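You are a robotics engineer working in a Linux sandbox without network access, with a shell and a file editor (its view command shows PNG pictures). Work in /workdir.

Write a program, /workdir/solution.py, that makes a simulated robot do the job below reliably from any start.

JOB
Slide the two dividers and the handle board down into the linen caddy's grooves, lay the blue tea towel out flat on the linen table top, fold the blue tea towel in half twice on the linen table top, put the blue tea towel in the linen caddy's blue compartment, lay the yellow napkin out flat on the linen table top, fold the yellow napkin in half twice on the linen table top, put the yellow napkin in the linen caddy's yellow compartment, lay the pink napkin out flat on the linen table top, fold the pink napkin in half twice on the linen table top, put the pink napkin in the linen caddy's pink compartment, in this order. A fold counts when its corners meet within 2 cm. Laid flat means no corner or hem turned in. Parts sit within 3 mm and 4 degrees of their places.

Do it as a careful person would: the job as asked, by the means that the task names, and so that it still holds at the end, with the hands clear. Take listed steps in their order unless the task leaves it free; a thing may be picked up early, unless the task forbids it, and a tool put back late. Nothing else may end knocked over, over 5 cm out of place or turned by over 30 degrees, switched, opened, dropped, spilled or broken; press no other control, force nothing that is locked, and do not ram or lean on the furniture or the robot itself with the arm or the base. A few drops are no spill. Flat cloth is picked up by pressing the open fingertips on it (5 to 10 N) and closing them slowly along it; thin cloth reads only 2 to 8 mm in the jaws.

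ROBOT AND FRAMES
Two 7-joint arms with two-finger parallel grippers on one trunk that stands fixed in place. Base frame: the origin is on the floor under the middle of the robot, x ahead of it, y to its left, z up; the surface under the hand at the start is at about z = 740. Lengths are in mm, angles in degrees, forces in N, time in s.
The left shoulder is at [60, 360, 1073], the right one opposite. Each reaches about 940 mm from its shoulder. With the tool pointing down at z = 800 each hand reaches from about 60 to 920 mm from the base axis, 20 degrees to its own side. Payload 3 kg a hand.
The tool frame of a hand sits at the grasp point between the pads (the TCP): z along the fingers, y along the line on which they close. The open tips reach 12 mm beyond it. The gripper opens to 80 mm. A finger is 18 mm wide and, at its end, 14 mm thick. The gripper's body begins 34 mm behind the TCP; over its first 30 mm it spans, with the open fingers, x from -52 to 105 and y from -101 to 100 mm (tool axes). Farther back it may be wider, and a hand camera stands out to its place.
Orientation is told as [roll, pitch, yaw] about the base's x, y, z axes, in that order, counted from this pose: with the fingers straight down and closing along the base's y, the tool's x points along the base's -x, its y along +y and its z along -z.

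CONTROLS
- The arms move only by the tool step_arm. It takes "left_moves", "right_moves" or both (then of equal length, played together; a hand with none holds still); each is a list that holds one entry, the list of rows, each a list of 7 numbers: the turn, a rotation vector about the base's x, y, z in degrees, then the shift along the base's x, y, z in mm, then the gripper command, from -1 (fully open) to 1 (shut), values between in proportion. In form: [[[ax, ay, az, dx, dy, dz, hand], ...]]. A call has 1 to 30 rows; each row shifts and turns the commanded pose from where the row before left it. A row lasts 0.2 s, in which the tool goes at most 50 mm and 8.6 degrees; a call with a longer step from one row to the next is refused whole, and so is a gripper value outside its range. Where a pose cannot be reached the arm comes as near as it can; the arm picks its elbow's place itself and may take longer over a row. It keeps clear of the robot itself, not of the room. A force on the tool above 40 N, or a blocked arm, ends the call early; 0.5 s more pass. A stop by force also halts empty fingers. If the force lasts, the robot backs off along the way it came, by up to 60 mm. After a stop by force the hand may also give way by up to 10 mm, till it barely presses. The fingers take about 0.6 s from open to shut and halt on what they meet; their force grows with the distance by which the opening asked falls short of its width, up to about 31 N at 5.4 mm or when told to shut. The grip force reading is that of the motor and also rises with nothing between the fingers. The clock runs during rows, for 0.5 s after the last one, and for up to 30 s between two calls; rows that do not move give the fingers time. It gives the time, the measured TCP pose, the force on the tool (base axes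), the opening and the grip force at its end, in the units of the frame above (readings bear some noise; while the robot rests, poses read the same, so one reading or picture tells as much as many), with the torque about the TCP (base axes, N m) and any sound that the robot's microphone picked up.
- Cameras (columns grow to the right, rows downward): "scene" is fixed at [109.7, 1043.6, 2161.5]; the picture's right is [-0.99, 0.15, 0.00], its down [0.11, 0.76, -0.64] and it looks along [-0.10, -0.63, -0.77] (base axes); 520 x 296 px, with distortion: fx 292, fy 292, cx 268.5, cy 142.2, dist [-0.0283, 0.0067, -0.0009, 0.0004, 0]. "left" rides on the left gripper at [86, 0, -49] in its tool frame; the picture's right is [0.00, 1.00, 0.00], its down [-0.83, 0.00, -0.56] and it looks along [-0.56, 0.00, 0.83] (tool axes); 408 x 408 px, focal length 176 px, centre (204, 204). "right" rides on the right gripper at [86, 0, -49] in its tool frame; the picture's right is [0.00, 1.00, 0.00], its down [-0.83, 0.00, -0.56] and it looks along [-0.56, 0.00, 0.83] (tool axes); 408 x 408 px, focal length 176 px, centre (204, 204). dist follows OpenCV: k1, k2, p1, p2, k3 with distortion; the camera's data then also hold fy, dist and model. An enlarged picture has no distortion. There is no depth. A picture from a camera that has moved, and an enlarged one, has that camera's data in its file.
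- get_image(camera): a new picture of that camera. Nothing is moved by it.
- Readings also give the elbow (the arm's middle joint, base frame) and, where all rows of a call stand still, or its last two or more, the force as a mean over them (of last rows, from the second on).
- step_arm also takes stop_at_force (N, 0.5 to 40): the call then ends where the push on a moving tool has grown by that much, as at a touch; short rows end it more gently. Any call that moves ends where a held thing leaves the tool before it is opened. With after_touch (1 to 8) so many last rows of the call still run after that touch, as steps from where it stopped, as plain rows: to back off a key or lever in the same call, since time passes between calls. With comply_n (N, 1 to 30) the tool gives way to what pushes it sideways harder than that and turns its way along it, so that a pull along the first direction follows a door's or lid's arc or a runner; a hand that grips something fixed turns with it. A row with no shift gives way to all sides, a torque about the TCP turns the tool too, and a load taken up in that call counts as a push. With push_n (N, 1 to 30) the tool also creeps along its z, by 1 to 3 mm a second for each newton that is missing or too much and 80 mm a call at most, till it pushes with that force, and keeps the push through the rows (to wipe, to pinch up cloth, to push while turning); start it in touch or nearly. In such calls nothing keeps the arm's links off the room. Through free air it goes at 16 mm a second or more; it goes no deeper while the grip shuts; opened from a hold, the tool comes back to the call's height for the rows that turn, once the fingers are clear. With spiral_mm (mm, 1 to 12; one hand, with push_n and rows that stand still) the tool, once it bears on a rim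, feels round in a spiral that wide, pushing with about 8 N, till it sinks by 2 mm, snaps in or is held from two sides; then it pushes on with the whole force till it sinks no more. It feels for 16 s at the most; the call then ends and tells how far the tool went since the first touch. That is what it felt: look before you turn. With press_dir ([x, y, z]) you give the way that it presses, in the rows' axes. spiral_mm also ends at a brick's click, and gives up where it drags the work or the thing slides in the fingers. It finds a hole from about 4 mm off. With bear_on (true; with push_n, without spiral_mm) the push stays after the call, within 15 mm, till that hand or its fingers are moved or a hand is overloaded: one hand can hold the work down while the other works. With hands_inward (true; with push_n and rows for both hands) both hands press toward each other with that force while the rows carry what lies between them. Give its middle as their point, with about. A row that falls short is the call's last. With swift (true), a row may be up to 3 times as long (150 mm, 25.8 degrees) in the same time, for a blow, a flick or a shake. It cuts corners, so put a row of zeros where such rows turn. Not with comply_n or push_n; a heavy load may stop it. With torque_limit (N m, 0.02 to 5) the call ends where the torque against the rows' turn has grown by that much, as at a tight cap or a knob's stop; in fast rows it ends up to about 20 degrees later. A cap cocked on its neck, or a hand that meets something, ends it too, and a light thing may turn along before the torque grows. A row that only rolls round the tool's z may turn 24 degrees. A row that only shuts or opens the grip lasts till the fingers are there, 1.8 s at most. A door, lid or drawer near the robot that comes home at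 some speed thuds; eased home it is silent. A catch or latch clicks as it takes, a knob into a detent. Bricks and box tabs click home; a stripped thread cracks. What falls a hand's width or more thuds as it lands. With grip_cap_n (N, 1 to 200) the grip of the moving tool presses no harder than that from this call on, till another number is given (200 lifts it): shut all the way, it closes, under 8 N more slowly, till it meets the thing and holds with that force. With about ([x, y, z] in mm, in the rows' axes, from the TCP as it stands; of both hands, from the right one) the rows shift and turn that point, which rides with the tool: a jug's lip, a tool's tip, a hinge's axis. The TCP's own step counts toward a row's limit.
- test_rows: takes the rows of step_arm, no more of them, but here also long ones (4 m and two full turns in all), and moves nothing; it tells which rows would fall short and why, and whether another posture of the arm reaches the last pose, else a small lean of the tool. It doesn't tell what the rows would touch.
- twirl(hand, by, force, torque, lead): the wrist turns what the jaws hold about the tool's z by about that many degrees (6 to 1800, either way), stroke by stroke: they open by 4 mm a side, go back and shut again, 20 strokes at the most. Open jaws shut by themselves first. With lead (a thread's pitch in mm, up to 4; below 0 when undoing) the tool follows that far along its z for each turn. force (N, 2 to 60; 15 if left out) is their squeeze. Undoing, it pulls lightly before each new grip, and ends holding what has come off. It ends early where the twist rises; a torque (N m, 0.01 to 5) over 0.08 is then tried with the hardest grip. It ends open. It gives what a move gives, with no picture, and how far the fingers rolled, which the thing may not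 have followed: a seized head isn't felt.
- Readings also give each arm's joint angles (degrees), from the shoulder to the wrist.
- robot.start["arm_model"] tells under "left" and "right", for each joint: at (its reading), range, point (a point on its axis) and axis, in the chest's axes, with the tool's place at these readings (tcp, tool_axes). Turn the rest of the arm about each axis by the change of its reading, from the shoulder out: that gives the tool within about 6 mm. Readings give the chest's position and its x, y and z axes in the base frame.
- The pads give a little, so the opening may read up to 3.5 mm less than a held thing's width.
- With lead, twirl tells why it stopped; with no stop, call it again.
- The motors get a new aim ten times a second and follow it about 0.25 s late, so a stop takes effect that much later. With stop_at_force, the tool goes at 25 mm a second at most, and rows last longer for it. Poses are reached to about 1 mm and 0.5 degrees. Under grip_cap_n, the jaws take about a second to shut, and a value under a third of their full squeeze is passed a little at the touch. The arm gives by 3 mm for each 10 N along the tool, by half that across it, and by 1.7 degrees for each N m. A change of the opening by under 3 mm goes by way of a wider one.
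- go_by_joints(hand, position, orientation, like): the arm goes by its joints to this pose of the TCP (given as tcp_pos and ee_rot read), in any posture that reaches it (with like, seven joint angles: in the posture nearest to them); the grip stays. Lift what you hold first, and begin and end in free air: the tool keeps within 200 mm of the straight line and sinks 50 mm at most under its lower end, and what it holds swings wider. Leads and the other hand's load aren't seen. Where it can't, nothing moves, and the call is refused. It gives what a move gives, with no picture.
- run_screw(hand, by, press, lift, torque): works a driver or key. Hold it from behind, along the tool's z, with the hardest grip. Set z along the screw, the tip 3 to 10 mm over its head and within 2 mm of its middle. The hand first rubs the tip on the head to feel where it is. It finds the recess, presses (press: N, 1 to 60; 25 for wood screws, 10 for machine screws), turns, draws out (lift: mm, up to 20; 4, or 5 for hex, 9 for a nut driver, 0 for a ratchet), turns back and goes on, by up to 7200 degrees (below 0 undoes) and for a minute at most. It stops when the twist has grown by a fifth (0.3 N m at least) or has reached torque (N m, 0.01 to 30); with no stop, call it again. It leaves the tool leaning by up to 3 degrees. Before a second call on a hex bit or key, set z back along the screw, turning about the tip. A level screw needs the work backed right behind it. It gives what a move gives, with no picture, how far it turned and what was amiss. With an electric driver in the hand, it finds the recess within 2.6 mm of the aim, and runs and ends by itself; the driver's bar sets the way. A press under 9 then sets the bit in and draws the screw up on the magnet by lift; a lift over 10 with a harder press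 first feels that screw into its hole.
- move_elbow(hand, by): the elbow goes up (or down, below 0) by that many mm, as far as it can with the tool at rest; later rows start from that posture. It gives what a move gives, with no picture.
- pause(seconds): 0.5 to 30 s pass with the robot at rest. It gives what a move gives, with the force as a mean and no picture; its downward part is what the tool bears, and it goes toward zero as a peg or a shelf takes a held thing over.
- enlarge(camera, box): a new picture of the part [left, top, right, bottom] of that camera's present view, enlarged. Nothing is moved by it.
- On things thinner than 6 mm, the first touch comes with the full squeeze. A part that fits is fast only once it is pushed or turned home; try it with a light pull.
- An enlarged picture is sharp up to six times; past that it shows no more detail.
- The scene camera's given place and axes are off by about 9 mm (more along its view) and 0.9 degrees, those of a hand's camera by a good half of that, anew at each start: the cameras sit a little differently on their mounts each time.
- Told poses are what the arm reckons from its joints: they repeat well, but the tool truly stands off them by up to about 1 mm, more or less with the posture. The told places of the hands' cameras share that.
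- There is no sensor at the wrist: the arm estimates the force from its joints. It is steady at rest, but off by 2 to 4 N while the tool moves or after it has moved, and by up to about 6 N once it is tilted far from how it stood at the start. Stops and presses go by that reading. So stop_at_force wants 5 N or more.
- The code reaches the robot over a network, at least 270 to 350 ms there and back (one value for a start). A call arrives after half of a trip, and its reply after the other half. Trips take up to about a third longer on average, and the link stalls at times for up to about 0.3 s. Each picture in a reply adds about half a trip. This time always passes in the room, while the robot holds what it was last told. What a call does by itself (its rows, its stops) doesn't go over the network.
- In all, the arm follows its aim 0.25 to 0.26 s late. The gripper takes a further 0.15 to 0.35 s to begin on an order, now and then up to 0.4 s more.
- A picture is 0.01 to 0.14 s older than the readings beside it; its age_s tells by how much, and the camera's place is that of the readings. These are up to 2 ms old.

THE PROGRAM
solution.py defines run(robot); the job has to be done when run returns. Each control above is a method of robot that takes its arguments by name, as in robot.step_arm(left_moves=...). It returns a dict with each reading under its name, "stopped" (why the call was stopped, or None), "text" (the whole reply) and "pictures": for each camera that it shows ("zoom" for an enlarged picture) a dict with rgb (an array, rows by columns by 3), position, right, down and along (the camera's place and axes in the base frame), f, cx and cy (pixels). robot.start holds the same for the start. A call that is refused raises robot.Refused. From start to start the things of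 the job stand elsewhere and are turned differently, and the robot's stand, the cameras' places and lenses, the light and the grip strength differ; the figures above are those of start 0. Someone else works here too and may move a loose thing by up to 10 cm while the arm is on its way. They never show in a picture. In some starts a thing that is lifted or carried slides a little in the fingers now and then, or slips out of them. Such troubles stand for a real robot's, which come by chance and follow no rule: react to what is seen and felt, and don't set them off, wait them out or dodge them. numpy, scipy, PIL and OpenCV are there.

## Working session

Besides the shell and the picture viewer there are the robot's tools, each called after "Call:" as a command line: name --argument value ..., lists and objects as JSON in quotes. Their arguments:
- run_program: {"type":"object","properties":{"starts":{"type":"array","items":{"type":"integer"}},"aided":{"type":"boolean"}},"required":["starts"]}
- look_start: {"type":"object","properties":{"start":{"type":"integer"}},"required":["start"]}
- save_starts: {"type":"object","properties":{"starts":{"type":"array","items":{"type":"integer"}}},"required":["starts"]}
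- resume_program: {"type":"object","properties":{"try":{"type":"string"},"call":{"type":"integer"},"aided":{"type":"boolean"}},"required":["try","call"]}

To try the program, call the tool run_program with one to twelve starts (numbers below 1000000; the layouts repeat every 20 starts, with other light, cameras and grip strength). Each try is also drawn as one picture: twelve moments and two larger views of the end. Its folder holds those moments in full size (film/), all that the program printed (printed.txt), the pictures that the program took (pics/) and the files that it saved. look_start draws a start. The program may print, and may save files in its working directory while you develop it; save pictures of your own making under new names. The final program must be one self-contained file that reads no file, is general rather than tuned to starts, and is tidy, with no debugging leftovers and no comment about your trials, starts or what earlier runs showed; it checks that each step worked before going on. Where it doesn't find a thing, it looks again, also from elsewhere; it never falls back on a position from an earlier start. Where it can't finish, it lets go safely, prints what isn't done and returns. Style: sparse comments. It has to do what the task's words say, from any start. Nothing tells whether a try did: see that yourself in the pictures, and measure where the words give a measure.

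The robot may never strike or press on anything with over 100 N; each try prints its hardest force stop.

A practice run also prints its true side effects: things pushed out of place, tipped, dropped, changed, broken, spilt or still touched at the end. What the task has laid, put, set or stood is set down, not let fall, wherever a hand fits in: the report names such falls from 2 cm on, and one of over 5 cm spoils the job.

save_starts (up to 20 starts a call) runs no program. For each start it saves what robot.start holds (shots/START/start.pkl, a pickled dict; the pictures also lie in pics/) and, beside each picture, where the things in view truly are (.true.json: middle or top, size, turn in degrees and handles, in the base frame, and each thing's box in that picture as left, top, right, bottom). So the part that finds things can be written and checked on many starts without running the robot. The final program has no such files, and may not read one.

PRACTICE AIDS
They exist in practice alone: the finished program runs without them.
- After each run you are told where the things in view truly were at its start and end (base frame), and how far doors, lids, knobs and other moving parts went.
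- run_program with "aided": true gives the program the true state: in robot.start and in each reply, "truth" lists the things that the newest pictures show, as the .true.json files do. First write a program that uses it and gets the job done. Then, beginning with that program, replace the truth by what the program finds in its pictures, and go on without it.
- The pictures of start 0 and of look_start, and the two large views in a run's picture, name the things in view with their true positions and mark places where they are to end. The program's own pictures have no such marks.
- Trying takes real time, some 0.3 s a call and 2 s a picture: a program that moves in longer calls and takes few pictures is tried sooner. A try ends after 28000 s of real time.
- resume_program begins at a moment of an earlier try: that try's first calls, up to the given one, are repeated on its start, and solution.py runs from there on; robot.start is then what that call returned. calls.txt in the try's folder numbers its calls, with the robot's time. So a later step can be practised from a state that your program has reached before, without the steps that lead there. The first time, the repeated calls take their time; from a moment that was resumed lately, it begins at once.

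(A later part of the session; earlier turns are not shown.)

Call:
run_program --starts '[286,288,291,292,294,296,298,299,289,290,281,285]' --aided true

```text
start 286: the program ran to its end; ended at 2276 s after 1056 calls; force stops 3, the hardest at 40 N; side effects: none; picture: runs/071_start286/film.png
truly, at the start (base frame, mm): caddy handle board middle [770.0, -195.0, 780.0], turned -98.0 degrees; white divider middle [695.0, -184.0, 765.0], turned -98.0 degrees; white divider middle [732.0, -190.0, 765.0], turned -98.0 degrees; blue tea towel middle [550.0, -93.0, 756.0], its own corners [[515.0, -39.0, 741.0], [432.0, -131.0, 741.0], [628.0, -135.0, 741.0], [572.0, 33.0, 741.0]], 41% lying open; linen table top top [674.0, -111.0, 740.0], turned -90.0 degrees; linen caddy's blue compartment top [626.0, -495.0, 748.0], turned -90.0 degrees; yellow napkin middle [457.0, 201.0, 758.0], its own corners [[362.0, 270.0, 763.0], [369.0, 144.0, 741.0], [490.0, 135.0, 744.0], [544.0, 285.0, 742.0]], 34% lying open; linen caddy's yellow compartment top [460.0, -495.0, 748.0], turned -90.0 degrees; pink napkin middle [725.0, 251.0, 757.0], its own corners [[764.0, 358.0, 743.0], [742.0, 293.0, 741.0], [707.0, 106.0, 741.0], [652.0, 273.0, 741.0]], 33% lying open; linen caddy's pink compartment top [792.0, -495.0, 748.0], turned -90.0 degrees; linen caddy middle [626.0, -495.0, 779.0], turned -90.0 degrees; slotted holder middle [732.0, -190.0, 748.0], turned -98.0 degrees
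truly, at the end (base frame, mm): caddy handle board middle [376.0, -491.0, 783.0], turned -90.0 degrees; white divider middle [542.0, -492.0, 768.0], turned -90.0 degrees; white divider middle [708.0, -492.0, 768.0], turned -90.0 degrees; blue tea towel middle [621.0, -491.0, 752.0], its own corners [[558.0, -400.0, 757.0], [555.0, -398.0, 753.0], [564.0, -398.0, 750.0], [568.0, -397.0, 749.0]], 26% lying open; linen table top top [674.0, -111.0, 740.0], turned -90.0 degrees; linen caddy's blue compartment top [626.0, -492.0, 748.0], turned -90.0 degrees; yellow napkin middle [450.0, -487.0, 751.0], its own corners [[393.0, -425.0, 750.0], [396.0, -427.0, 752.0], [394.0, -426.0, 749.0], [394.0, -425.0, 750.0]], 26% lying open; linen caddy's yellow compartment top [460.0, -491.0, 748.0], turned -90.0 degrees; pink napkin middle [725.0, 251.0, 757.0], its own corners [[764.0, 358.0, 743.0], [742.0, 293.0, 741.0], [707.0, 106.0, 741.0], [652.0, 273.0, 741.0]], 33% lying open; linen caddy's pink compartment top [792.0, -493.0, 748.0], turned -90.0 degrees; linen caddy middle [626.0, -492.0, 779.0], turned -90.0 degrees
Stopped: too long. Not done: lay out, fold and stow the pink napkin.

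start 288: the program ran to its end; ended at 1583 s after 724 calls; force stops 0; side effects: none; picture: runs/071_start288/film.png
truly, at the start (base frame, mm): caddy handle board middle [787.0, -100.0, 780.0], turned -89.0 degrees; white divider middle [711.0, -101.0, 765.0], turned -89.0 degrees; white divider middle [749.0, -100.0, 765.0], turned -89.0 degrees; blue tea towel middle [550.0, 7.0, 756.0], its own corners [[515.0, 61.0, 741.0], [432.0, -31.0, 741.0], [628.0, -35.0, 741.0], [572.0, 133.0, 741.0]], 41% lying open; linen table top top [674.0, -11.0, 740.0], turned -90.0 degrees; linen caddy's blue compartment top [626.0, -395.0, 748.0], turned -90.0 degrees; yellow napkin middle [453.0, 332.0, 758.0], its own corners [[382.0, 415.0, 743.0], [359.0, 297.0, 741.0], [455.0, 259.0, 744.0], [570.0, 369.0, 745.0]], 34% lying open; linen caddy's yellow compartment top [460.0, -395.0, 748.0], turned -90.0 degrees; pink napkin middle [717.0, 392.0, 757.0], its own corners [[744.0, 501.0, 749.0], [724.0, 430.0, 741.0], [716.0, 244.0, 741.0], [649.0, 431.0, 741.0]], 36% lying open; linen caddy's pink compartment top [792.0, -395.0, 748.0], turned -90.0 degrees; linen caddy middle [626.0, -395.0, 779.0], turned -90.0 degrees; slotted holder middle [749.0, -100.0, 748.0], turned -89.0 degrees
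truly, at the end (base frame, mm): caddy handle board middle [377.0, -394.0, 783.0], turned -90.0 degrees; white divider middle [543.0, -394.0, 768.0], turned -90.0 degrees; white divider middle [709.0, -393.0, 768.0], turned -90.0 degrees; blue tea towel middle [627.0, -389.0, 751.0], its own corners [[568.0, -300.0, 749.0], [565.0, -298.0, 750.0], [562.0, -298.0, 752.0], [568.0, -297.0, 761.0]], 27% lying open; linen table top top [674.0, -11.0, 740.0], turned -90.0 degrees; linen caddy's blue compartment top [626.0, -393.0, 748.0], turned -90.0 degrees; linen caddy's yellow compartment top [460.0, -393.0, 748.0], turned -90.0 degrees; pink napkin middle [489.0, 109.0, 757.0], its own corners [[449.0, 102.0, 741.0], [536.0, 12.0, 764.0], [483.0, -6.0, 759.0], [426.0, 134.0, 741.0]], 33% lying open; linen caddy's pink compartment top [792.0, -393.0, 748.0], turned -90.0 degrees

start 291: the program ran to its end; ended at 2292 s after 1031 calls; force stops 0; side effects: none; picture: runs/071_start291/film.png
truly, at the start (base frame, mm): caddy handle board middle [824.0, -167.0, 780.0], turned -83.0 degrees; white divider middle [748.0, -177.0, 765.0], turned -83.0 degrees; white divider middle [786.0, -172.0, 765.0], turned -83.0 degrees; blue tea towel middle [600.0, -43.0, 756.0], its own corners [[565.0, 11.0, 741.0], [482.0, -81.0, 741.0], [678.0, -85.0, 741.0], [622.0, 83.0, 741.0]], 41% lying open; linen table top top [724.0, -61.0, 740.0], turned -90.0 degrees; linen caddy's blue compartment top [676.0, -445.0, 748.0], turned -90.0 degrees; yellow napkin middle [510.0, 347.0, 758.0], its own corners [[436.0, 432.0, 747.0], [405.0, 340.0, 741.0], [504.0, 261.0, 741.0], [630.0, 394.0, 745.0]], 38% lying open; linen caddy's yellow compartment top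 [510.0, -445.0, 748.0], turned -90.0 degrees; pink napkin middle [790.0, 322.0, 755.0], its own corners [[774.0, 421.0, 741.0], [797.0, 353.0, 741.0], [842.0, 283.0, 746.0], [744.0, 318.0, 741.0]], 27% lying open; linen caddy's pink compartment top [842.0, -445.0, 748.0], turned -90.0 degrees; slotted holder middle [786.0, -172.0, 748.0], turned -83.0 degrees; linen caddy middle [676.0, -445.0, 779.0], turned -90.0 degrees
truly, at the end (base frame, mm): caddy handle board middle [425.0, -437.0, 783.0], turned -90.0 degrees; white divider middle [592.0, -438.0, 768.0], turned -90.0 degrees; white divider middle [757.0, -439.0, 768.0], turned -91.0 degrees; blue tea towel middle [670.0, -436.0, 752.0], its own corners [[608.0, -344.0, 756.0], [604.0, -343.0, 753.0], [607.0, -345.0, 751.0], [611.0, -347.0, 749.0]], 27% lying open; linen table top top [724.0, -61.0, 740.0], turned -90.0 degrees; linen caddy's blue compartment top [675.0, -438.0, 748.0], turned -90.0 degrees; yellow napkin middle [496.0, -432.0, 751.0], its own corners [[440.0, -369.0, 749.0], [442.0, -371.0, 749.0], [444.0, -370.0, 757.0], [455.0, -381.0, 751.0]], 27% lying open; linen caddy's yellow compartment top [509.0, -436.0, 748.0], turned -90.0 degrees; pink napkin middle [549.0, -1.0, 741.0], its own corners [[422.0, 124.0, 744.0], [422.0, -123.0, 741.0], [678.0, -131.0, 741.0], [675.0, 123.0, 741.0]], 100% lying open; linen caddy's pink compartment top [841.0, -439.0, 748.0], turned -90.0 degrees
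Stopped: too long. Not done: lay out, fold and stow the pink napkin.

start 292: the program ran to its end; ended at 1847 s after 835 calls; force stops 0; side effects: none; picture: runs/071_start292/film.png
truly, at the start (base frame, mm): caddy handle board middle [809.0, -129.0, 780.0], turned -89.0 degrees; white divider middle [733.0, -130.0, 765.0], turned -89.0 degrees; white divider middle [771.0, -129.0, 765.0], turned -89.0 degrees; blue tea towel middle [599.0, -43.0, 756.0], its own corners [[565.0, 11.0, 741.0], [482.0, -81.0, 741.0], [677.0, -85.0, 741.0], [622.0, 83.0, 741.0]], 40% lying open; linen table top top [724.0, -61.0, 740.0], turned -90.0 degrees; linen caddy's blue compartment top [676.0, -445.0, 748.0], turned -90.0 degrees; yellow napkin middle [510.0, 319.0, 757.0], its own corners [[474.0, 431.0, 745.0], [403.0, 336.0, 741.0], [508.0, 229.0, 741.0], [613.0, 295.0, 742.0]], 31% lying open; linen caddy's yellow compartment top [510.0, -445.0, 748.0], turned -90.0 degrees; pink napkin middle [794.0, 289.0, 755.0], its own corners [[783.0, 414.0, 741.0], [816.0, 351.0, 741.0], [825.0, 149.0, 741.0], [716.0, 304.0, 741.0]], 37% lying open; linen caddy's pink compartment top [842.0, -445.0, 748.0], turned -90.0 degrees; linen caddy middle [676.0, -445.0, 779.0], turned -90.0 degrees; slotted holder middle [771.0, -129.0, 748.0], turned -89.0 degrees
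truly, at the end (base frame, mm): caddy handle board middle [428.0, -443.0, 783.0], turned -90.0 degrees; white divider middle [594.0, -443.0, 768.0], turned -90.0 degrees; white divider middle [761.0, -442.0, 768.0], turned -90.0 degrees; blue tea towel middle [516.0, 133.0, 755.0], its own corners [[502.0, -2.0, 741.0], [466.0, 121.0, 789.0], [517.0, 131.0, 765.0], [498.0, 0.0, 743.0]], 26% lying open; linen table top top [724.0, -61.0, 740.0], turned -90.0 degrees; linen caddy's blue compartment top [678.0, -442.0, 748.0], turned -90.0 degrees; yellow napkin middle [509.0, -437.0, 752.0], its own corners [[453.0, -375.0, 752.0], [465.0, -369.0, 749.0], [461.0, -370.0, 750.0], [448.0, -375.0, 751.0]], 27% lying open; linen caddy's yellow compartment top [512.0, -443.0, 748.0], turned -90.0 degrees; pink napkin middle [843.0, -437.0, 750.0], its own corners [[788.0, -379.0, 749.0], [793.0, -385.0, 752.0], [779.0, -380.0, 749.0], [780.0, -381.0, 749.0]], 27% lying open; linen caddy's pink compartment top [844.0, -442.0, 748.0], turned -90.0 degrees; linen caddy middle [678.0, -442.0, 779.0], turned -90.0 degrees

start 294: the program ran to its end; ended at 1962 s after 917 calls; force stops 0; side effects: none; picture: runs/071_start294/film.png
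truly, at the start (base frame, mm): caddy handle board middle [813.0, -46.0, 780.0], turned -87.0 degrees; white divider middle [737.0, -49.0, 765.0], turned -87.0 degrees; white divider middle [775.0, -47.0, 765.0], turned -87.0 degrees; blue tea towel middle [599.0, 7.0, 757.0], its own corners [[565.0, 61.0, 741.0], [482.0, -31.0, 741.0], [678.0, -35.0, 741.0], [622.0, 133.0, 741.0]], 40% lying open; linen table top top [724.0, -11.0, 740.0], turned -90.0 degrees; linen caddy's blue compartment top [676.0, -395.0, 748.0], turned -90.0 degrees; yellow napkin middle [533.0, 414.0, 759.0], its own corners [[440.0, 476.0, 745.0], [435.0, 376.0, 741.0], [562.0, 351.0, 746.0], [641.0, 475.0, 745.0]], 32% lying open; linen caddy's yellow compartment top [510.0, -395.0, 748.0], turned -90.0 degrees; pink napkin middle [795.0, 352.0, 757.0], its own corners [[804.0, 477.0, 757.0], [815.0, 410.0, 741.0], [822.0, 231.0, 748.0], [733.0, 353.0, 742.0]], 34% lying open; linen caddy's pink compartment top [842.0, -395.0, 748.0], turned -90.0 degrees; linen caddy middle [676.0, -395.0, 779.0], turned -90.0 degrees; slotted holder middle [775.0, -47.0, 748.0], turned -87.0 degrees
truly, at the end (base frame, mm): caddy handle board middle [426.0, -394.0, 783.0], turned -90.0 degrees; white divider middle [592.0, -394.0, 768.0], turned -90.0 degrees; white divider middle [758.0, -394.0, 768.0], turned -90.0 degrees; blue tea towel middle [675.0, -392.0, 752.0], its own corners [[612.0, -302.0, 751.0], [612.0, -302.0, 754.0], [611.0, -297.0, 756.0], [618.0, -298.0, 761.0]], 26% lying open; linen table top top [724.0, -11.0, 740.0], turned -90.0 degrees; linen caddy's blue compartment top [676.0, -394.0, 748.0], turned -90.0 degrees; yellow napkin middle [498.0, -391.0, 751.0], its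 own corners [[440.0, -331.0, 753.0], [443.0, -331.0, 749.0], [447.0, -326.0, 756.0], [442.0, -328.0, 756.0]], 27% lying open; linen caddy's yellow compartment top [510.0, -394.0, 748.0], turned -90.0 degrees; pink napkin middle [522.0, 88.0, 753.0], its own corners [[520.0, 4.0, 745.0], [509.0, -16.0, 748.0], [497.0, 25.0, 749.0], [531.0, 131.0, 746.0]], 31% lying open; linen caddy's pink compartment top [842.0, -394.0, 748.0], turned -90.0 degrees

start 296: the program ran to its end; ended at 1805 s after 828 calls; force stops 0; side effects: none; picture: runs/071_start296/film.png
truly, at the start (base frame, mm): caddy handle board middle [817.0, -20.0, 780.0], turned -99.0 degrees; white divider middle [742.0, -7.0, 765.0], turned -99.0 degrees; white divider middle [780.0, -14.0, 765.0], turned -99.0 degrees; blue tea towel middle [600.0, 57.0, 756.0], its own corners [[565.0, 111.0, 741.0], [482.0, 19.0, 741.0], [678.0, 15.0, 741.0], [622.0, 183.0, 741.0]], 41% lying open; linen table top top [724.0, 39.0, 740.0], turned -90.0 degrees; linen caddy's blue compartment top [676.0, -345.0, 748.0], turned -90.0 degrees; yellow napkin middle [502.0, 427.0, 759.0], its own corners [[408.0, 479.0, 741.0], [412.0, 366.0, 741.0], [520.0, 355.0, 744.0], [556.0, 484.0, 741.0]], 33% lying open; linen caddy's yellow compartment top [510.0, -345.0, 748.0], turned -90.0 degrees; pink napkin middle [763.0, 354.0, 757.0], its own corners [[788.0, 465.0, 741.0], [790.0, 385.0, 741.0], [809.0, 308.0, 746.0], [692.0, 373.0, 741.0]], 29% lying open; linen caddy's pink compartment top [842.0, -345.0, 748.0], turned -90.0 degrees; linen caddy middle [676.0, -345.0, 779.0], turned -90.0 degrees; slotted holder middle [780.0, -14.0, 748.0], turned -99.0 degrees
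truly, at the end (base frame, mm): caddy handle board middle [426.0, -342.0, 783.0], turned -90.0 degrees; white divider middle [592.0, -343.0, 768.0], turned -90.0 degrees; white divider middle [758.0, -343.0, 768.0], turned -90.0 degrees; blue tea towel middle [675.0, -341.0, 752.0], its own corners [[612.0, -248.0, 753.0], [616.0, -249.0, 765.0], [615.0, -252.0, 749.0], [613.0, -247.0, 751.0]], 26% lying open; linen table top top [724.0, 39.0, 740.0], turned -90.0 degrees; linen caddy's blue compartment top [676.0, -342.0, 748.0], turned -90.0 degrees; yellow napkin middle [512.0, 54.0, 750.0], its own corners [[478.0, -74.0, 740.0], [586.0, -6.0, 741.0], [540.0, 207.0, 741.0], [535.0, 51.0, 741.0]], 39% lying open; linen caddy's yellow compartment top [510.0, -341.0, 748.0], turned -90.0 degrees; pink napkin middle [840.0, -342.0, 752.0], its own corners [[778.0, -283.0, 752.0], [786.0, -286.0, 749.0], [786.0, -287.0, 751.0], [775.0, -283.0, 751.0]], 27% lying open; linen caddy's pink compartment top [842.0, -343.0, 748.0], turned -90.0 degrees

start 298: the program ran to its end; ended at 1593 s after 728 calls; force stops 0; side effects: none; picture: runs/071_start298/film.png
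truly, at the start (base frame, mm): caddy handle board middle [768.0, 90.0, 780.0], turned -94.0 degrees; white divider middle [693.0, 95.0, 765.0], turned -94.0 degrees; white divider middle [730.0, 92.0, 765.0], turned -94.0 degrees; blue tea towel middle [550.0, 156.0, 756.0], its own corners [[515.0, 211.0, 741.0], [432.0, 119.0, 741.0], [628.0, 114.0, 741.0], [572.0, 283.0, 741.0]], 41% lying open; linen table top top [674.0, 139.0, 740.0], turned -90.0 degrees; linen caddy's blue compartment top [626.0, -245.0, 748.0], turned -90.0 degrees; yellow napkin middle [460.0, 501.0, 756.0], its own corners [[370.0, 579.0, 745.0], [357.0, 465.0, 741.0], [484.0, 418.0, 750.0], [582.0, 534.0, 747.0]], 34% lying open; linen caddy's yellow compartment top [460.0, -245.0, 748.0], turned -90.0 degrees; pink napkin middle [710.0, 506.0, 756.0], its own corners [[682.0, 604.0, 749.0], [719.0, 546.0, 741.0], [745.0, 449.0, 741.0], [673.0, 540.0, 741.0]], 27% lying open; linen caddy's pink compartment top [792.0, -245.0, 748.0], turned -90.0 degrees; linen caddy middle [626.0, -245.0, 779.0], turned -90.0 degrees; slotted holder middle [730.0, 92.0, 748.0], turned -94.0 degrees
truly, at the end (base frame, mm): caddy handle board middle [377.0, -243.0, 783.0], turned -90.0 degrees; white divider middle [542.0, -244.0, 768.0], turned -90.0 degrees; white divider middle [708.0, -244.0, 768.0], turned -90.0 degrees; blue tea towel middle [496.0, 219.0, 755.0], its own corners [[448.0, 73.0, 741.0], [441.0, 233.0, 757.0], [430.0, 203.0, 741.0], [500.0, 92.0, 743.0]], 31% lying open; linen table top top [674.0, 139.0, 740.0], turned -90.0 degrees; linen caddy's blue compartment top [626.0, -244.0, 748.0], turned -90.0 degrees; yellow napkin middle [451.0, -240.0, 751.0], its own corners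 [[401.0, -178.0, 759.0], [394.0, -181.0, 751.0], [392.0, -182.0, 752.0], [395.0, -176.0, 754.0]], 28% lying open; linen caddy's yellow compartment top [460.0, -243.0, 748.0], turned -90.0 degrees; pink napkin middle [788.0, -242.0, 751.0], its own corners [[734.0, -187.0, 750.0], [728.0, -183.0, 752.0], [728.0, -178.0, 753.0], [731.0, -182.0, 754.0]], 27% lying open; linen caddy's pink compartment top [792.0, -244.0, 748.0], turned -90.0 degrees; linen caddy middle [626.0, -244.0, 779.0], turned -90.0 degrees; slotted holder middle [740.0, 92.0, 748.0], turned -95.0 degrees

start 299: the program ran to its end; ended at 1714 s after 779 calls; force stops 0; side effects: none; picture: runs/071_start299/film.png
truly, at the start (base frame, mm): caddy handle board middle [771.0, -192.0, 780.0], turned -106.0 degrees; white divider middle [697.0, -171.0, 765.0], turned -106.0 degrees; white divider middle [734.0, -181.0, 765.0], turned -106.0 degrees; blue tea towel middle [550.0, -94.0, 756.0], its own corners [[515.0, -39.0, 741.0], [432.0, -131.0, 741.0], [628.0, -136.0, 741.0], [572.0, 33.0, 741.0]], 41% lying open; linen table top top [674.0, -111.0, 740.0], turned -90.0 degrees; linen caddy's blue compartment top [626.0, -495.0, 748.0], turned -90.0 degrees; yellow napkin middle [462.0, 302.0, 759.0], its own corners [[368.0, 382.0, 772.0], [385.0, 246.0, 741.0], [499.0, 230.0, 741.0], [570.0, 355.0, 742.0]], 30% lying open; linen caddy's yellow compartment top [460.0, -495.0, 748.0], turned -90.0 degrees; pink napkin middle [747.0, 252.0, 758.0], its own corners [[738.0, 355.0, 741.0], [764.0, 290.0, 741.0], [784.0, 200.0, 755.0], [702.0, 284.0, 741.0]], 30% lying open; linen caddy's pink compartment top [792.0, -495.0, 748.0], turned -90.0 degrees; slotted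 holder middle [734.0, -181.0, 748.0], turned -106.0 degrees; linen caddy middle [626.0, -495.0, 779.0], turned -90.0 degrees
truly, at the end (base frame, mm): caddy handle board middle [377.0, -492.0, 783.0], turned -90.0 degrees; white divider middle [542.0, -494.0, 768.0], turned -90.0 degrees; white divider middle [708.0, -493.0, 768.0], turned -90.0 degrees; blue tea towel middle [624.0, -492.0, 752.0], its own corners [[564.0, -402.0, 749.0], [561.0, -401.0, 750.0], [558.0, -399.0, 752.0], [562.0, -400.0, 754.0]], 26% lying open; linen table top top [674.0, -111.0, 740.0], turned -90.0 degrees; linen caddy's blue compartment top [625.0, -494.0, 748.0], turned -90.0 degrees; yellow napkin middle [454.0, 53.0, 753.0], its own corners [[483.0, 206.0, 762.0], [496.0, 27.0, 741.0], [444.0, -47.0, 745.0], [530.0, 9.0, 741.0]], 31% lying open; linen caddy's yellow compartment top [459.0, -493.0, 748.0], turned -90.0 degrees; pink napkin middle [786.0, -492.0, 751.0], its own corners [[729.0, -434.0, 755.0], [729.0, -436.0, 749.0], [726.0, -437.0, 749.0], [724.0, -432.0, 751.0]], 27% lying open; linen caddy's pink compartment top [791.0, -494.0, 748.0], turned -90.0 degrees

start 289: the program ran to its end; ended at 2293 s after 1081 calls; force stops 5, the hardest at 40 N; side effects: none; picture: runs/071_start289/film.png
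truly, at the start (base frame, mm): caddy handle board middle [671.0, 31.0, 780.0], turned -88.0 degrees; white divider middle [595.0, 29.0, 765.0], turned -88.0 degrees; white divider middle [633.0, 30.0, 765.0], turned -88.0 degrees; blue tea towel middle [450.0, 156.0, 756.0], its own corners [[415.0, 211.0, 741.0], [332.0, 119.0, 741.0], [528.0, 114.0, 741.0], [472.0, 283.0, 741.0]], 41% lying open; linen table top top [574.0, 139.0, 740.0], turned -90.0 degrees; linen caddy's blue compartment top [526.0, -245.0, 748.0], turned -90.0 degrees; yellow napkin middle [358.0, 530.0, 757.0], its own corners [[260.0, 586.0, 741.0], [297.0, 460.0, 741.0], [402.0, 467.0, 741.0], [465.0, 592.0, 746.0]], 32% lying open; pink napkin middle [623.0, 498.0, 756.0], its own corners [[675.0, 605.0, 753.0], [643.0, 554.0, 741.0], [635.0, 372.0, 741.0], [568.0, 532.0, 741.0]], 29% lying open; linen caddy's pink compartment top [692.0, -245.0, 748.0], turned -90.0 degrees; slotted holder middle [633.0, 30.0, 748.0], turned -88.0 degrees; caddy leaflet middle [818.0, 200.0, 873.0], turned -90.0 degrees; linen caddy middle [526.0, -245.0, 779.0], turned -90.0 degrees
truly, at the end (base frame, mm): caddy handle board middle [277.0, -245.0, 783.0], turned -90.0 degrees; white divider middle [442.0, -244.0, 768.0], turned -90.0 degrees; white divider middle [608.0, -243.0, 768.0], turned -90.0 degrees; blue tea towel middle [523.0, -240.0, 752.0], its own corners [[463.0, -152.0, 749.0], [461.0, -147.0, 750.0], [458.0, -145.0, 751.0], [468.0, -144.0, 753.0]], 27% lying open; linen table top top [574.0, 139.0, 740.0], turned -90.0 degrees; linen caddy's blue compartment top [525.0, -244.0, 748.0], turned -90.0 degrees; yellow napkin middle [338.0, -243.0, 752.0], its own corners [[280.0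, -200.0, 775.0], [280.0, -202.0, 769.0], [282.0, -196.0, 781.0], [280.0, -197.0, 781.0]], 26% lying open; linen caddy's yellow compartment top [359.0, -244.0, 748.0], turned -90.0 degrees; pink napkin middle [444.0, 104.0, 746.0], its own corners [[569.0, 151.0, 759.0], [510.0, -2.0, 743.0], [320.0, -6.0, 741.0], [331.0, 126.0, 752.0]], 62% lying open; linen caddy's pink compartment top [691.0, -243.0, 748.0], turned -90.0 degrees; linen caddy middle [525.0, -244.0, 779.0], turned -90.0 degrees
Stopped: too long. Not done: lay out, fold and stow the pink napkin.

start 290: the program ran to its end; ended at 1607 s after 721 calls; force stops 0; side effects: none; picture: runs/071_start290/film.png
truly, at the start (base frame, mm): caddy handle board middle [865.0, -122.0, 780.0], turned -88.0 degrees; white divider middle [789.0, -124.0, 765.0], turned -88.0 degrees; white divider middle [827.0, -123.0, 765.0], turned -88.0 degrees; blue tea towel middle [650.0, 7.0, 756.0], its own corners [[615.0, 61.0, 741.0], [532.0, -31.0, 741.0], [728.0, -35.0, 741.0], [672.0, 133.0, 741.0]], 41% lying open; linen table top top [774.0, -11.0, 740.0], turned -90.0 degrees; linen caddy's blue compartment top [726.0, -395.0, 748.0], turned -90.0 degrees; yellow napkin middle [543.0, 402.0, 755.0], its own corners [[449.0, 478.0, 742.0], [440.0, 372.0, 741.0], [555.0, 316.0, 741.0], [667.0, 415.0, 746.0]], 36% lying open; linen caddy's yellow compartment top [560.0, -395.0, 748.0], turned -90.0 degrees; pink napkin middle [783.0, 343.0, 756.0], its own corners [[772.0, 457.0, 742.0], [792.0, 372.0, 741.0], [817.0, 223.0, 741.0], [707.0, 372.0, 741.0]], 36% lying open; linen caddy's pink compartment top [892.0, -395.0, 748.0], turned -90.0 degrees; linen caddy middle [726.0,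 -395.0, 779.0], turned -90.0 degrees; slotted holder middle [827.0, -123.0, 748.0], turned -88.0 degrees
truly, at the end (base frame, mm): caddy handle board middle [477.0, -390.0, 783.0], turned -90.0 degrees; white divider middle [643.0, -391.0, 768.0], turned -90.0 degrees; white divider middle [809.0, -390.0, 768.0], turned -90.0 degrees; blue tea towel middle [724.0, -387.0, 752.0], its own corners [[659.0, -297.0, 758.0], [655.0, -295.0, 751.0], [663.0, -295.0, 751.0], [668.0, -298.0, 749.0]], 27% lying open; linen table top top [774.0, -11.0, 740.0], turned -90.0 degrees; linen caddy's blue compartment top [726.0, -391.0, 748.0], turned -90.0 degrees; yellow napkin middle [542.0, 52.0, 754.0], its own corners [[585.0, 206.0, 741.0], [572.0, -20.0, 747.0], [487.0, -82.0, 741.0], [559.0, 53.0, 741.0]], 40% lying open; linen caddy's yellow compartment top [560.0, -390.0, 748.0], turned -90.0 degrees; pink napkin middle [892.0, -384.0, 751.0], its own corners [[826.0, -333.0, 749.0], [829.0, -332.0, 756.0], [826.0, -330.0, 756.0], [827.0, -334.0, 754.0]], 28% lying open; linen caddy's pink compartment top [892.0, -391.0, 748.0], turned -90.0 degrees

start 281: the program ran to its end; ended at 2256 s after 1042 calls; force stops 0; side effects: none; picture: runs/071_start281/film.png
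truly, at the start (base frame, mm): caddy handle board middle [721.0, -40.0, 780.0], turned -77.0 degrees; white divider middle [646.0, -56.0, 765.0], turned -77.0 degrees; white divider middle [684.0, -48.0, 765.0], turned -77.0 degrees; blue tea towel middle [499.0, 57.0, 756.0], its own corners [[465.0, 111.0, 741.0], [382.0, 19.0, 741.0], [577.0, 15.0, 741.0], [522.0, 183.0, 741.0]], 40% lying open; linen table top top [624.0, 39.0, 740.0], turned -90.0 degrees; linen caddy's blue compartment top [576.0, -345.0, 748.0], turned -90.0 degrees; yellow napkin middle [414.0, 425.0, 755.0], its own corners [[342.0, 514.0, 741.0], [320.0, 363.0, 741.0], [446.0, 358.0, 744.0], [522.0, 471.0, 743.0]], 36% lying open; linen caddy's yellow compartment top [410.0, -345.0, 748.0], turned -90.0 degrees; pink napkin middle [687.0, 336.0, 755.0], its own corners [[675.0, 449.0, 741.0], [702.0, 384.0, 741.0], [739.0, 240.0, 741.0], [637.0, 363.0, 741.0]], 31% lying open; linen caddy's pink compartment top [742.0, -345.0, 748.0], turned -90.0 degrees; linen caddy middle [576.0, -345.0, 779.0], turned -90.0 degrees; slotted holder middle [684.0, -48.0, 748.0], turned -77.0 degrees
truly, at the end (base frame, mm): caddy handle board middle [326.0, -342.0, 783.0], turned -90.0 degrees; white divider middle [493.0, -342.0, 768.0], turned -90.0 degrees; white divider middle [659.0, -342.0, 768.0], turned -90.0 degrees; blue tea towel middle [581.0, -336.0, 757.0], its own corners [[512.0, -252.0, 754.0], [511.0, -250.0, 749.0], [548.0, -247.0, 749.0], [536.0, -258.0, 749.0]], 26% lying open; linen table top top [624.0, 39.0, 740.0], turned -90.0 degrees; linen caddy's blue compartment top [576.0, -342.0, 748.0], turned -90.0 degrees; yellow napkin middle [430.0, 3.0, 741.0], its own corners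 [[550.0, 138.0, 741.0], [534.0, -85.0, 741.0], [309.0, -133.0, 741.0], [297.0, 120.0, 741.0]], 100% lying open; linen caddy's yellow compartment top [410.0, -341.0, 748.0], turned -90.0 degrees; pink napkin middle [687.0, 336.0, 755.0], its own corners [[675.0, 449.0, 741.0], [702.0, 384.0, 741.0], [739.0, 240.0, 741.0], [637.0, 363.0, 741.0]], 31% lying open; linen caddy's pink compartment top [742.0, -342.0, 748.0], turned -90.0 degrees
Stopped: too long. Not done: lay out, fold and stow the yellow napkin; lay out, fold and stow the pink napkin.

start 285: the program ran to its end; ended at 1712 s after 820 calls; force stops 0; side effects: none; picture: runs/071_start285/film.png
truly, at the start (base frame, mm): caddy handle board middle [824.0, -4.0, 780.0], turned -82.0 degrees; white divider middle [749.0, -14.0, 765.0], turned -82.0 degrees; white divider middle [786.0, -9.0, 765.0], turned -82.0 degrees; blue tea towel middle [600.0, 106.0, 756.0], its own corners [[565.0, 161.0, 741.0], [482.0, 69.0, 741.0], [678.0, 64.0, 741.0], [622.0, 233.0, 741.0]], 41% lying open; linen table top top [724.0, 89.0, 740.0], turned -90.0 degrees; linen caddy's blue compartment top [676.0, -295.0, 748.0], turned -90.0 degrees; yellow napkin middle [511.0, 472.0, 757.0], its own corners [[441.0, 556.0, 744.0], [425.0, 431.0, 741.0], [554.0, 401.0, 741.0], [628.0, 495.0, 741.0]], 29% lying open; linen caddy's yellow compartment top [510.0, -295.0, 748.0], turned -90.0 degrees; pink napkin middle [765.0, 453.0, 756.0], its own corners [[762.0, 580.0, 741.0], [782.0, 491.0, 741.0], [805.0, 321.0, 741.0], [706.0, 458.0, 744.0]], 39% lying open; linen caddy's pink compartment top [842.0, -295.0, 748.0], turned -90.0 degrees; linen caddy middle [676.0, -295.0, 779.0], turned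 -90.0 degrees; slotted holder middle [786.0, -9.0, 748.0], turned -82.0 degrees
truly, at the end (base frame, mm): caddy handle board middle [427.0, -292.0, 783.0], turned -90.0 degrees; white divider middle [593.0, -291.0, 768.0], turned -90.0 degrees; white divider middle [758.0, -291.0, 768.0], turned -90.0 degrees; blue tea towel middle [672.0, -286.0, 751.0], its own corners [[607.0, -192.0, 754.0], [615.0, -192.0, 755.0], [611.0, -195.0, 749.0], [611.0, -193.0, 751.0]], 27% lying open; linen table top top [724.0, 89.0, 740.0], turned -90.0 degrees; linen caddy's blue compartment top [676.0, -291.0, 748.0], turned -90.0 degrees; yellow napkin middle [502.0, -288.0, 752.0], its own corners [[452.0, -228.0, 750.0], [442.0, -225.0, 750.0], [445.0, -224.0, 751.0], [449.0, -227.0, 749.0]], 27% lying open; linen caddy's yellow compartment top [510.0, -292.0, 748.0], turned -90.0 degrees; pink napkin middle [529.0, 155.0, 753.0], its own corners [[486.0, 143.0, 760.0], [522.0, 152.0, 755.0], [515.0, 94.0, 741.0], [535.0, 58.0, 765.0]], 26% lying open; linen caddy's pink compartment top [842.0, -291.0, 748.0], turned -90.0 degrees
```

```bash
cd /workdir; cat tools/seq.py | head -30; python3 tools/seq.py 071
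```

```text
import sys, glob, re
# seq.py RUN: the sequence of moves and covers of each try
for d in sorted(glob.glob(f'runs/{sys.argv[1]}_*')):
    out = []
    for l in open(d + '/log.txt'):
        m = re.match(r'\[ *\d+ +(\d+)\] (.*)', l)
        if not m: continue
        t, s = m.groups(); w = s.split()
        if w[0] == 'layout': out.append('L' + w[1])
        elif w[0] == 'LANE': out.append(f'\n  {w[1]}@{t}')
        elif w[0] == 'look': out.append('%d' % (100 * float(w[4])))
        elif w[0] == 'grasp' and w[-1] == 'OK': out.append('W' if 'whole' in w else 'e' if 'edge' in w else 'c')
        elif w[0] in ('trail', 'spread', 'smooth', 'turn_out', 'put_down', 'shove'): out.append({'trail': 'TR', 'spread': 'sp', 'smooth': 'sm', 'turn_out': 'to', 'put_down': 'PD', 'shove': 'shove'}[w[0]])
        elif w[0] == 'pinch' and w[1] == 'False': out.append('miss')
        elif w[0] == 'clasp' and w[1] == 'False': out.append('noclasp')
        elif w[0] == 'NO': out.append('notouch')
        elif w[0] == 'STOP': out.append('!')
        elif w[0] in ('FLAT', 'FAILED', 'END'): out.append(f'{w[0]}@{t}')
        elif w[0] in ('FOLD', 'STOW'): out.append(f'{w[0]}{"+" if w[1] == "True" else "-"}@{t}')
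    print(d[-3:], ' '.join(out))
281 L1 
  blue@302 40 e sp 56 e sp 43 e sp 81 W sm 92 to 92 to 93 W sm 100 FLAT@578 51 FOLD+@627 27 FOLD+@682 STOW+@760 
  yellow@762 35 TR 30 TR 31 c sp 26 c sp 44 c sp 40 c sp 41 W sp 44 W ! sp 45 W sp 88 to 89 W sm 102 FLAT@1174 50 FOLD+@1215 28 FOLD-@1264 27 c ! miss 24 c ! sp 31 c ! sp 51 c sp 49 c miss 48 c sp 47 c sp 44 e ! sp 55 TR 28 c sp 61 e sp 81 to 83 to 83 W sm 102 to 101 W sp 90 to 88 W sm 90 to 89 W sm 98 to 102 W sm 102 to 102 to 102 W sp 91 W sm 100 to 96 to 96 W sm END@2256
285 L5 
  blue@273 40 c sp 46 e sp 90 W sm 91 W sm 91 W sm 100 FLAT@493 51 FOLD+@534 26 FOLD+@586 STOW+@656 
  yellow@660 27 TR 28 TR 35 TR 44 e sp 53 e sp 62 e sp PD ! 61 e sp 98 W sm 102 FLAT@976 52 FOLD+@1014 27 FOLD+@1059 STOW+@1127 
  pink@1129 39 TR miss 43 TR 39 c sp 30 c ! sp 56 c sp 64 e sp 73 W sm 86 to 87 W sm 103 to 103 FLAT@1512 53 FOLD+@1553 27 FOLD+@1600 STOW+@1670 END@1672 26
286 L6 
  blue@244 41 c ! sp 75 e sp 65 e sp 65 e sp PD 21 c ! sp 23 c ! miss 24 TR ! 30 c sp 68 e sp 46 e sp 59 e sp 55 c miss 53 c ! sp 50 TR 38 c miss 39 e sp PD 22 c ! miss 21 c sp 24 c sp PD 12 TR ! 28 c sp 69 e sp 89 to 89 W sm 90 to 92 W sm 90 e sp 91 W sm 91 W sm ! ! ! 67 TR 28 c sp 80 e ! miss 81 to 89 to 91 to 91 to 90 e miss 90 to 92 to 90 to 93 e sp 91 W sm 100 FLAT@1772 52 FOLD+@1818 26 FOLD+@1864 STOW+@1937 
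  yellow@1940 33 TR 32 c sp 46 W sp 89 W sm 103 FLAT@2107 53 FOLD+@2149 27 FOLD+@2195 STOW+@2269 
  pink@2272 END@2275
288 L8 
  blue@302 41 c sp 82 to 89 to 92 to 92 to 95 to 95 W sp 87 W sm 100 FLAT@520 51 FOLD+@565 26 FOLD+@615 STOW+@687 
  yellow@689 33 TR 38 e sp 32 c ! sp 46 e sp 46 e sp 72 W sm 102 FLAT@934 53 FOLD+@976 27 FOLD+@1022 STOW+@1092 
  pink@1095 36 TR 37 c sp 44 e sp 40 c sp 55 W sp 88 W sm 103 FLAT@1371 52 FOLD+@1418 27 FOLD+@1469 STOW+@1542 END@1544 33
289 L9 
  blue@273 41 e ! sp 57 e sp 79 W notouch 79 W notouch 79 W notouch 80 W sm ! ! ! 82 e sp 85 to 89 W sm 99 to 99 W sp 88 to 88 W notouch 88 W notouch ! 88 W sm 99 to 95 to 95 W sm 84 W sm 88 to 87 e sp 87 e sp 81 to 81 W sm 93 to 93 to 93 TR miss 94 to 95 W ! ! miss 90 W sm 100 FLAT@1241 51 FOLD+@1296 27 FOLD-@1360 26 e sp 36 c sp 90 to 90 to 92 to 98 FLAT@1508 51 FOLD+@1563 27 FOLD+@1614 STOW+@1689 
  yellow@1691 32 TR 36 c sp 30 c sp 35 c sp 51 W sp 87 to 88 W sm 102 FLAT@1966 52 FOLD+@2012 26 FOLD+@2060 STOW+@2124 
  pink@2127 31 TR 34 c ! sp 54 W ! sp 56 W sp END@2293
290 L10 
  blue@439 41 c ! sp 83 to 93 to 93 to 90 to 88 W sm 99 FLAT@607 52 FOLD+@651 27 FOLD+@707 STOW+@781 
  yellow@785 36 TR 33 c sp 56 W sp 90 W sm 104 FLAT@976 53 FOLD+@1021 27 FOLD+@1069 STOW+@1143 
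  pink@1146 37 TR 45 e sp 49 e sp 71 W sm 91 W sm 103 FLAT@1390 53 FOLD+@1440 27 FOLD+@1487 STOW+@1564 END@1567 38
291 L11 ! 
  blue@345 41 e ! sp 62 e sp 79 W sm 89 to 87 to 87 to 88 W sm 92 to 94 to 93 to 87 W sm 100 FLAT@711 51 FOLD+@754 26 FOLD+@806 STOW+@879 
  yellow@882 38 TR 37 c ! sp 44 W sp 51 e sp 46 c sp 71 W sm PD 23 c ! sp 59 e miss 59 c sp 54 c ! sp 57 TR miss 61 W sp 87 to 87 W sm 101 to 102 W sp 90 to 90 W sm 96 to 103 W sm 104 to 100 FLAT@1640 52 FOLD+@1680 27 FOLD+@1730 STOW+@1801 
  pink@1804 27 TR 33 c sp 56 W ! sp 46 e sp 41 c miss 42 e sp 37 e sp 41 TR 41 c sp 27 c sp 33 c sp 76 W sm END@2292
292 L12 
  blue@253 40 c notouch 41 c ! sp 50 e sp 91 e sp 92 W sm 92 W sm 92 W miss 91 W sm 91 W sm 101 FLAT@634 51 FOLD+@682 26 FOLD-@732 26 e sp 55 c sp 88 to 88 to 91 to 97 W sp 87 W sm 100 FLAT@963 51 FOLD+@1009 26 FOLD+@1060 STOW+@1135 
  yellow@1138 28 TR 32 c miss 30 c sp 49 c sp 84 W sm 102 to 102 FLAT@1360 52 FOLD+@1402 27 FOLD+@1448 STOW+@1519 
  pink@1522 37 TR 42 e sp 73 W sm 101 FLAT@1638 52 FOLD+@1681 26 FOLD+@1728 STOW+@1804 END@1806 26
294 L14 ! 
  blue@281 40 c sp 71 W sm 90 W sm 100 FLAT@420 52 FOLD+@469 26 FOLD+@520 STOW+@591 
  yellow@594 31 TR 38 c miss 42 e miss 42 c miss 43 c miss 43 c miss 43 c ! sp 42 TR 34 c miss 35 c sp 79 W sm 100 to 102 W sp 90 to 91 to 91 W miss 87 W sm 103 FLAT@1138 53 FOLD+@1181 27 FOLD+@1226 STOW+@1298 
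  pink@1301 34 TR ! 26 c sp 24 c sp 34 e sp 80 W sm 88 to 88 to 87 to 87 to 88 W sm 102 to 102 to 102 W sp 90 W sm 103 FLAT@1754 53 FOLD+@1797 27 FOLD+@1843 STOW+@1915 END@1917 32
296 L16 ! 
  blue@313 41 e ! sp 63 e sp 92 W sm 99 FLAT@454 51 FOLD+@504 26 FOLD+@553 STOW+@624 
  yellow@628 32 TR 32 c sp 60 W sp 78 W ! miss 86 to 85 W sm 103 FLAT@846 52 FOLD+@892 27 FOLD+@937 STOW+@1007 
  pink@1010 28 TR 33 c sp 38 c miss 37 c sp 31 c sp 27 c miss 27 c miss 26 TR miss 27 c ! sp 36 e sp 52 e sp 67 W sm 93 to 94 W sp 88 to 88 to 85 W sm 103 FLAT@1608 53 FOLD+@1650 27 FOLD+@1701 STOW+@1771 END@1773 36
298 L18 
  blue@245 41 e sp 56 e sp 73 W sm 100 FLAT@392 52 FOLD+@441 27 FOLD+@493 STOW+@564 
  yellow@567 33 TR 43 c ! sp 42 W ! sp 40 W miss 43 c sp 41 W miss 44 TR 31 c sp 61 W sp 91 W sm 104 FLAT@962 53 FOLD+@1002 27 FOLD+@1049 STOW+@1118 
  pink@1121 28 TR 30 TR 36 c miss 34 c sp 63 e sp 89 to 86 W sm 104 to 104 FLAT@1389 53 FOLD+@1433 28 FOLD+@1481 STOW+@1550 END@1552 31
299 L19 
  blue@257 41 e ! sp 65 e sp 82 to 82 W sm 92 W sm 100 FLAT@478 51 FOLD+@531 26 FOLD+@580 STOW+@656 
  yellow@659 28 TR 41 e sp 40 c sp 71 e sp 86 W sm 103 FLAT@875 53 FOLD+@917 27 FOLD+@963 STOW+@1034 
  pink@1037 30 TR 23 c sp 52 e sp 50 e sp 86 to 87 to 88 W sm 89 to 89 W sm 96 to 102 to 102 to 102 W sp 91 W sm 103 FLAT@1507 53 FOLD+@1551 27 FOLD+@1596 STOW+@1673 END@1675 30
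```

```bash
cd /workdir; for s in 286 288 291 292 294 296 298 299 289 290 281 285; do echo "== $s"; grep -E "STOW|EAR|rescue|NOT IN|again|Trace|Error|find|fetch$" runs/071_start$s/log.txt | cut -c7-135; done
```

```text
== 286
1937] STOW True out 0 -3 0 [5, 9, 4, 13, 9, 14] [[-66, 94, 17], [-69, 96, 13], [-60, 96, 10], [-56, 97, 9]]
2269] STOW True out 0 0 1 [4, 4, 1, 1, 2, 3] [[-65, 67, 10], [-62, 65, 12], [-64, 66, 9], [-64, 67, 10]]
== 288
 208] find [789. -95. 765. -88.   0.   0.] ([793.0, -100.0, 780.0], -89.0, 11)
 232] find [791. -97. 765.  92.  -0.  10.] ([793.0, -100.0, 780.0], -89.0, 11)
 687] STOW True out 0 -1 0 [4, 4, 11, 12, 7, 11] [[-59, 91, 9], [-62, 93, 10], [-65, 93, 12], [-59, 94, 21]]
1092] STOW True out 0 1 3 [10, 5, 24, 24, 15, 24] [[-64, 66, 10], [-54, 65, 9], [-50, 62, 9], [-58, 60, 32]]
1542] STOW True out 0 2 1 [3, 3, 3, 4, 5, 2] [[-58, 62, 9], [-60, 60, 9], [-63, 60, 9], [-61, 61, 11]]
1544]  fetch
== 291
  49] NOT IN [80.1, 5.2]
 169] NOT IN [80.1, 5.5]
 188] NOT IN [80.1, 0.0]
 283] NOT IN [80.1, 5.7]
 879] STOW True out 0 0 2 [5, 4, 5, 8, 5, 9] [[-65, 95, 16], [-69, 96, 13], [-66, 94, 11], [-62, 92, 9]]
1801] STOW True out 0 0 2 [3, 8, 17, 19, 9, 17] [[-67, 67, 9], [-65, 65, 9], [-63, 66, 17], [-52, 55, 11]]
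== 292
 120] NOT IN [80.0, 5.2]
1135] STOW True out 0 -3 -3 [2, 14, 12, 10, 13, 11] [[-57, 97, 10], [-56, 95, 9], [-64, 92, 20], [-67, 94, 9]]
1519] STOW True out 0 0 3 [14, 4, 14, 5, 10, 18] [[-60, 67, 12], [-48, 73, 9], [-52, 72, 10], [-65, 67, 11]]
1804] STOW True out 0 1 0 [8, 15, 1, 8, 9, 14] [[-55, 60, 9], [-50, 54, 12], [-64, 59, 9], [-63, 58, 9]]
1806]  fetch
== 294
 120] NOT IN [80.0, 0.0]
 130] rescue far divider [ 749. -170.  789.  -83.   -8.    1.]
 591] STOW True out 0 -2 -3 [3, 5, 9, 12, 7, 10] [[-63, 93, 11], [-63, 93, 14], [-64, 98, 16], [-57, 97, 21]]
1298] STOW True out 0 4 1 [5, 9, 5, 5, 9, 8] [[-70, 65, 13], [-67, 65, 9], [-63, 70, 16], [-68, 68, 16]]
1915] STOW True out 0 0 0 [3, 8, 2, 8, 7, 9] [[-64, 58, 9], [-67, 59, 9], [-61, 64, 9], [-60, 65, 10]]
1917]  fetch
== 296
 252] NOT IN [80.0, 5.4]
 624] STOW True out 0 -1 0 [13, 16, 6, 2, 6, 14] [[-63, 96, 13], [-59, 95, 25], [-60, 92, 9], [-62, 97, 11]]
1007] STOW True out 0 1 3 [4, 4, 5, 2, 4, 5] [[-61, 69, 9], [-58, 67, 9], [-59, 69, 12], [-63, 68, 10]]
1771] STOW True out 0 2 5 [9, 2, 12, 3, 9, 12] [[-62, 62, 12], [-54, 59, 9], [-54, 58, 11], [-65, 62, 11]]
1773]  fetch
== 298
 564] STOW True out 0 -5 1 [4, 6, 4, 2, 7, 4] [[-67, 99, 12], [-64, 98, 14], [-64, 94, 9], [-66, 97, 11]]
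1118] STOW True out 0 2 1 [11, 2, 7, 8, 12, 6] [[-58, 65, 19], [-65, 62, 11], [-67, 61, 12], [-64, 67, 14]]
1550] STOW True out 0 1 0 [7, 5, 5, 7, 11, 4] [[-56, 58, 10], [-62, 62, 12], [-62, 67, 13], [-59, 63, 14]]
1552]  fetch
== 299
 656] STOW True out 0 -4 -3 [3, 4, 5, 6, 7, 4] [[-61, 93, 9], [-64, 94, 10], [-67, 96, 12], [-63, 95, 14]]
1034] STOW True out 0 2 3 [19, 11, 4, 19, 17, 15] [[-63, 57, 25], [-68, 66, 9], [-57, 63, 10], [-54, 61, 9]]
1673] STOW True out 0 0 1 [6, 3, 6, 7, 7, 7] [[-62, 61, 15], [-62, 59, 9], [-65, 58, 9], [-67, 63, 11]]
1675]  fetch
== 289
 133] find [632.  32. 765. -89.   0.   0.] ([633.0, 30.0, 765.0], -89.0, 0)
1689] STOW True out 0 -4 -2 [5, 4, 10, 10, 9, 8] [[-61, 93, 9], [-63, 98, 10], [-66, 100, 11], [-56, 101, 13]]
2124] STOW True out 40 5 6 [6, 14, 2, 7, 7, 13] [[-77, 45, 35], [-77, 43, 29], [-75, 49, 41], [-77, 48, 41]]
== 290
  49] NOT IN [80.1, 5.3]
 141] NOT IN [80.1, 5.3]
 187] NOT IN [80.1, 5.6]
 290] find [ 868. -186.  765.  -92.    0.    0.] ([871.0, -122.0, 780.0], -88.0, 10)
 318] find [ 864. -123.  768.   92.   -0.    7.] ([868.0, -121.0, 780.0], -88.0, 5)
 372] NOT IN [80.1, 5.6]
 781] STOW True out 0 -3 0 [8, 8, 5, 12, 8, 13] [[-66, 93, 18], [-70, 95, 11], [-62, 95, 11], [-58, 92, 9]]
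1143] STOW True out 0 2 2 [37, 33, 7, 7, 12, 38] [[-62, 67, 23], [-31, 53, 9], [-62, 63, 12], [-66, 66, 17]]
1564] STOW True out 0 -12 2 [8, 3, 5, 5, 8, 4] [[-63, 58, 9], [-60, 60, 16], [-63, 61, 16], [-62, 57, 14]]
1567]  fetch
== 281
 232] find [723. -37. 765. -77.   0.   0.] ([726.0, -38.0, 780.0], -77.0, 11)
 760] STOW True out 0 -9 -5 [5, 37, 16, 25, 37, 26] [[-64, 88, 14], [-65, 90, 9], [-28, 93, 9], [-40, 82, 9]]
== 285
 118] NOT IN [80.0, 5.6]
 207] NOT IN [80.0, 5.6]
 656] STOW True out 0 -2 2 [8, 8, 3, 5, 7, 6] [[-68, 98, 14], [-60, 98, 15], [-64, 95, 9], [-64, 97, 11]]
1127] STOW True out 0 0 4 [10, 3, 5, 3, 8, 7] [[-56, 63, 10], [-66, 66, 10], [-63, 67, 11], [-59, 64, 9]]
1670] STOW True out 0 1 3 [61, 61, 4, 4, 5, 64] [[-61, 62, 14], [-13, 25, 10], [-61, 62, 9], [-64, 63, 11]]
1672]  fetch
```

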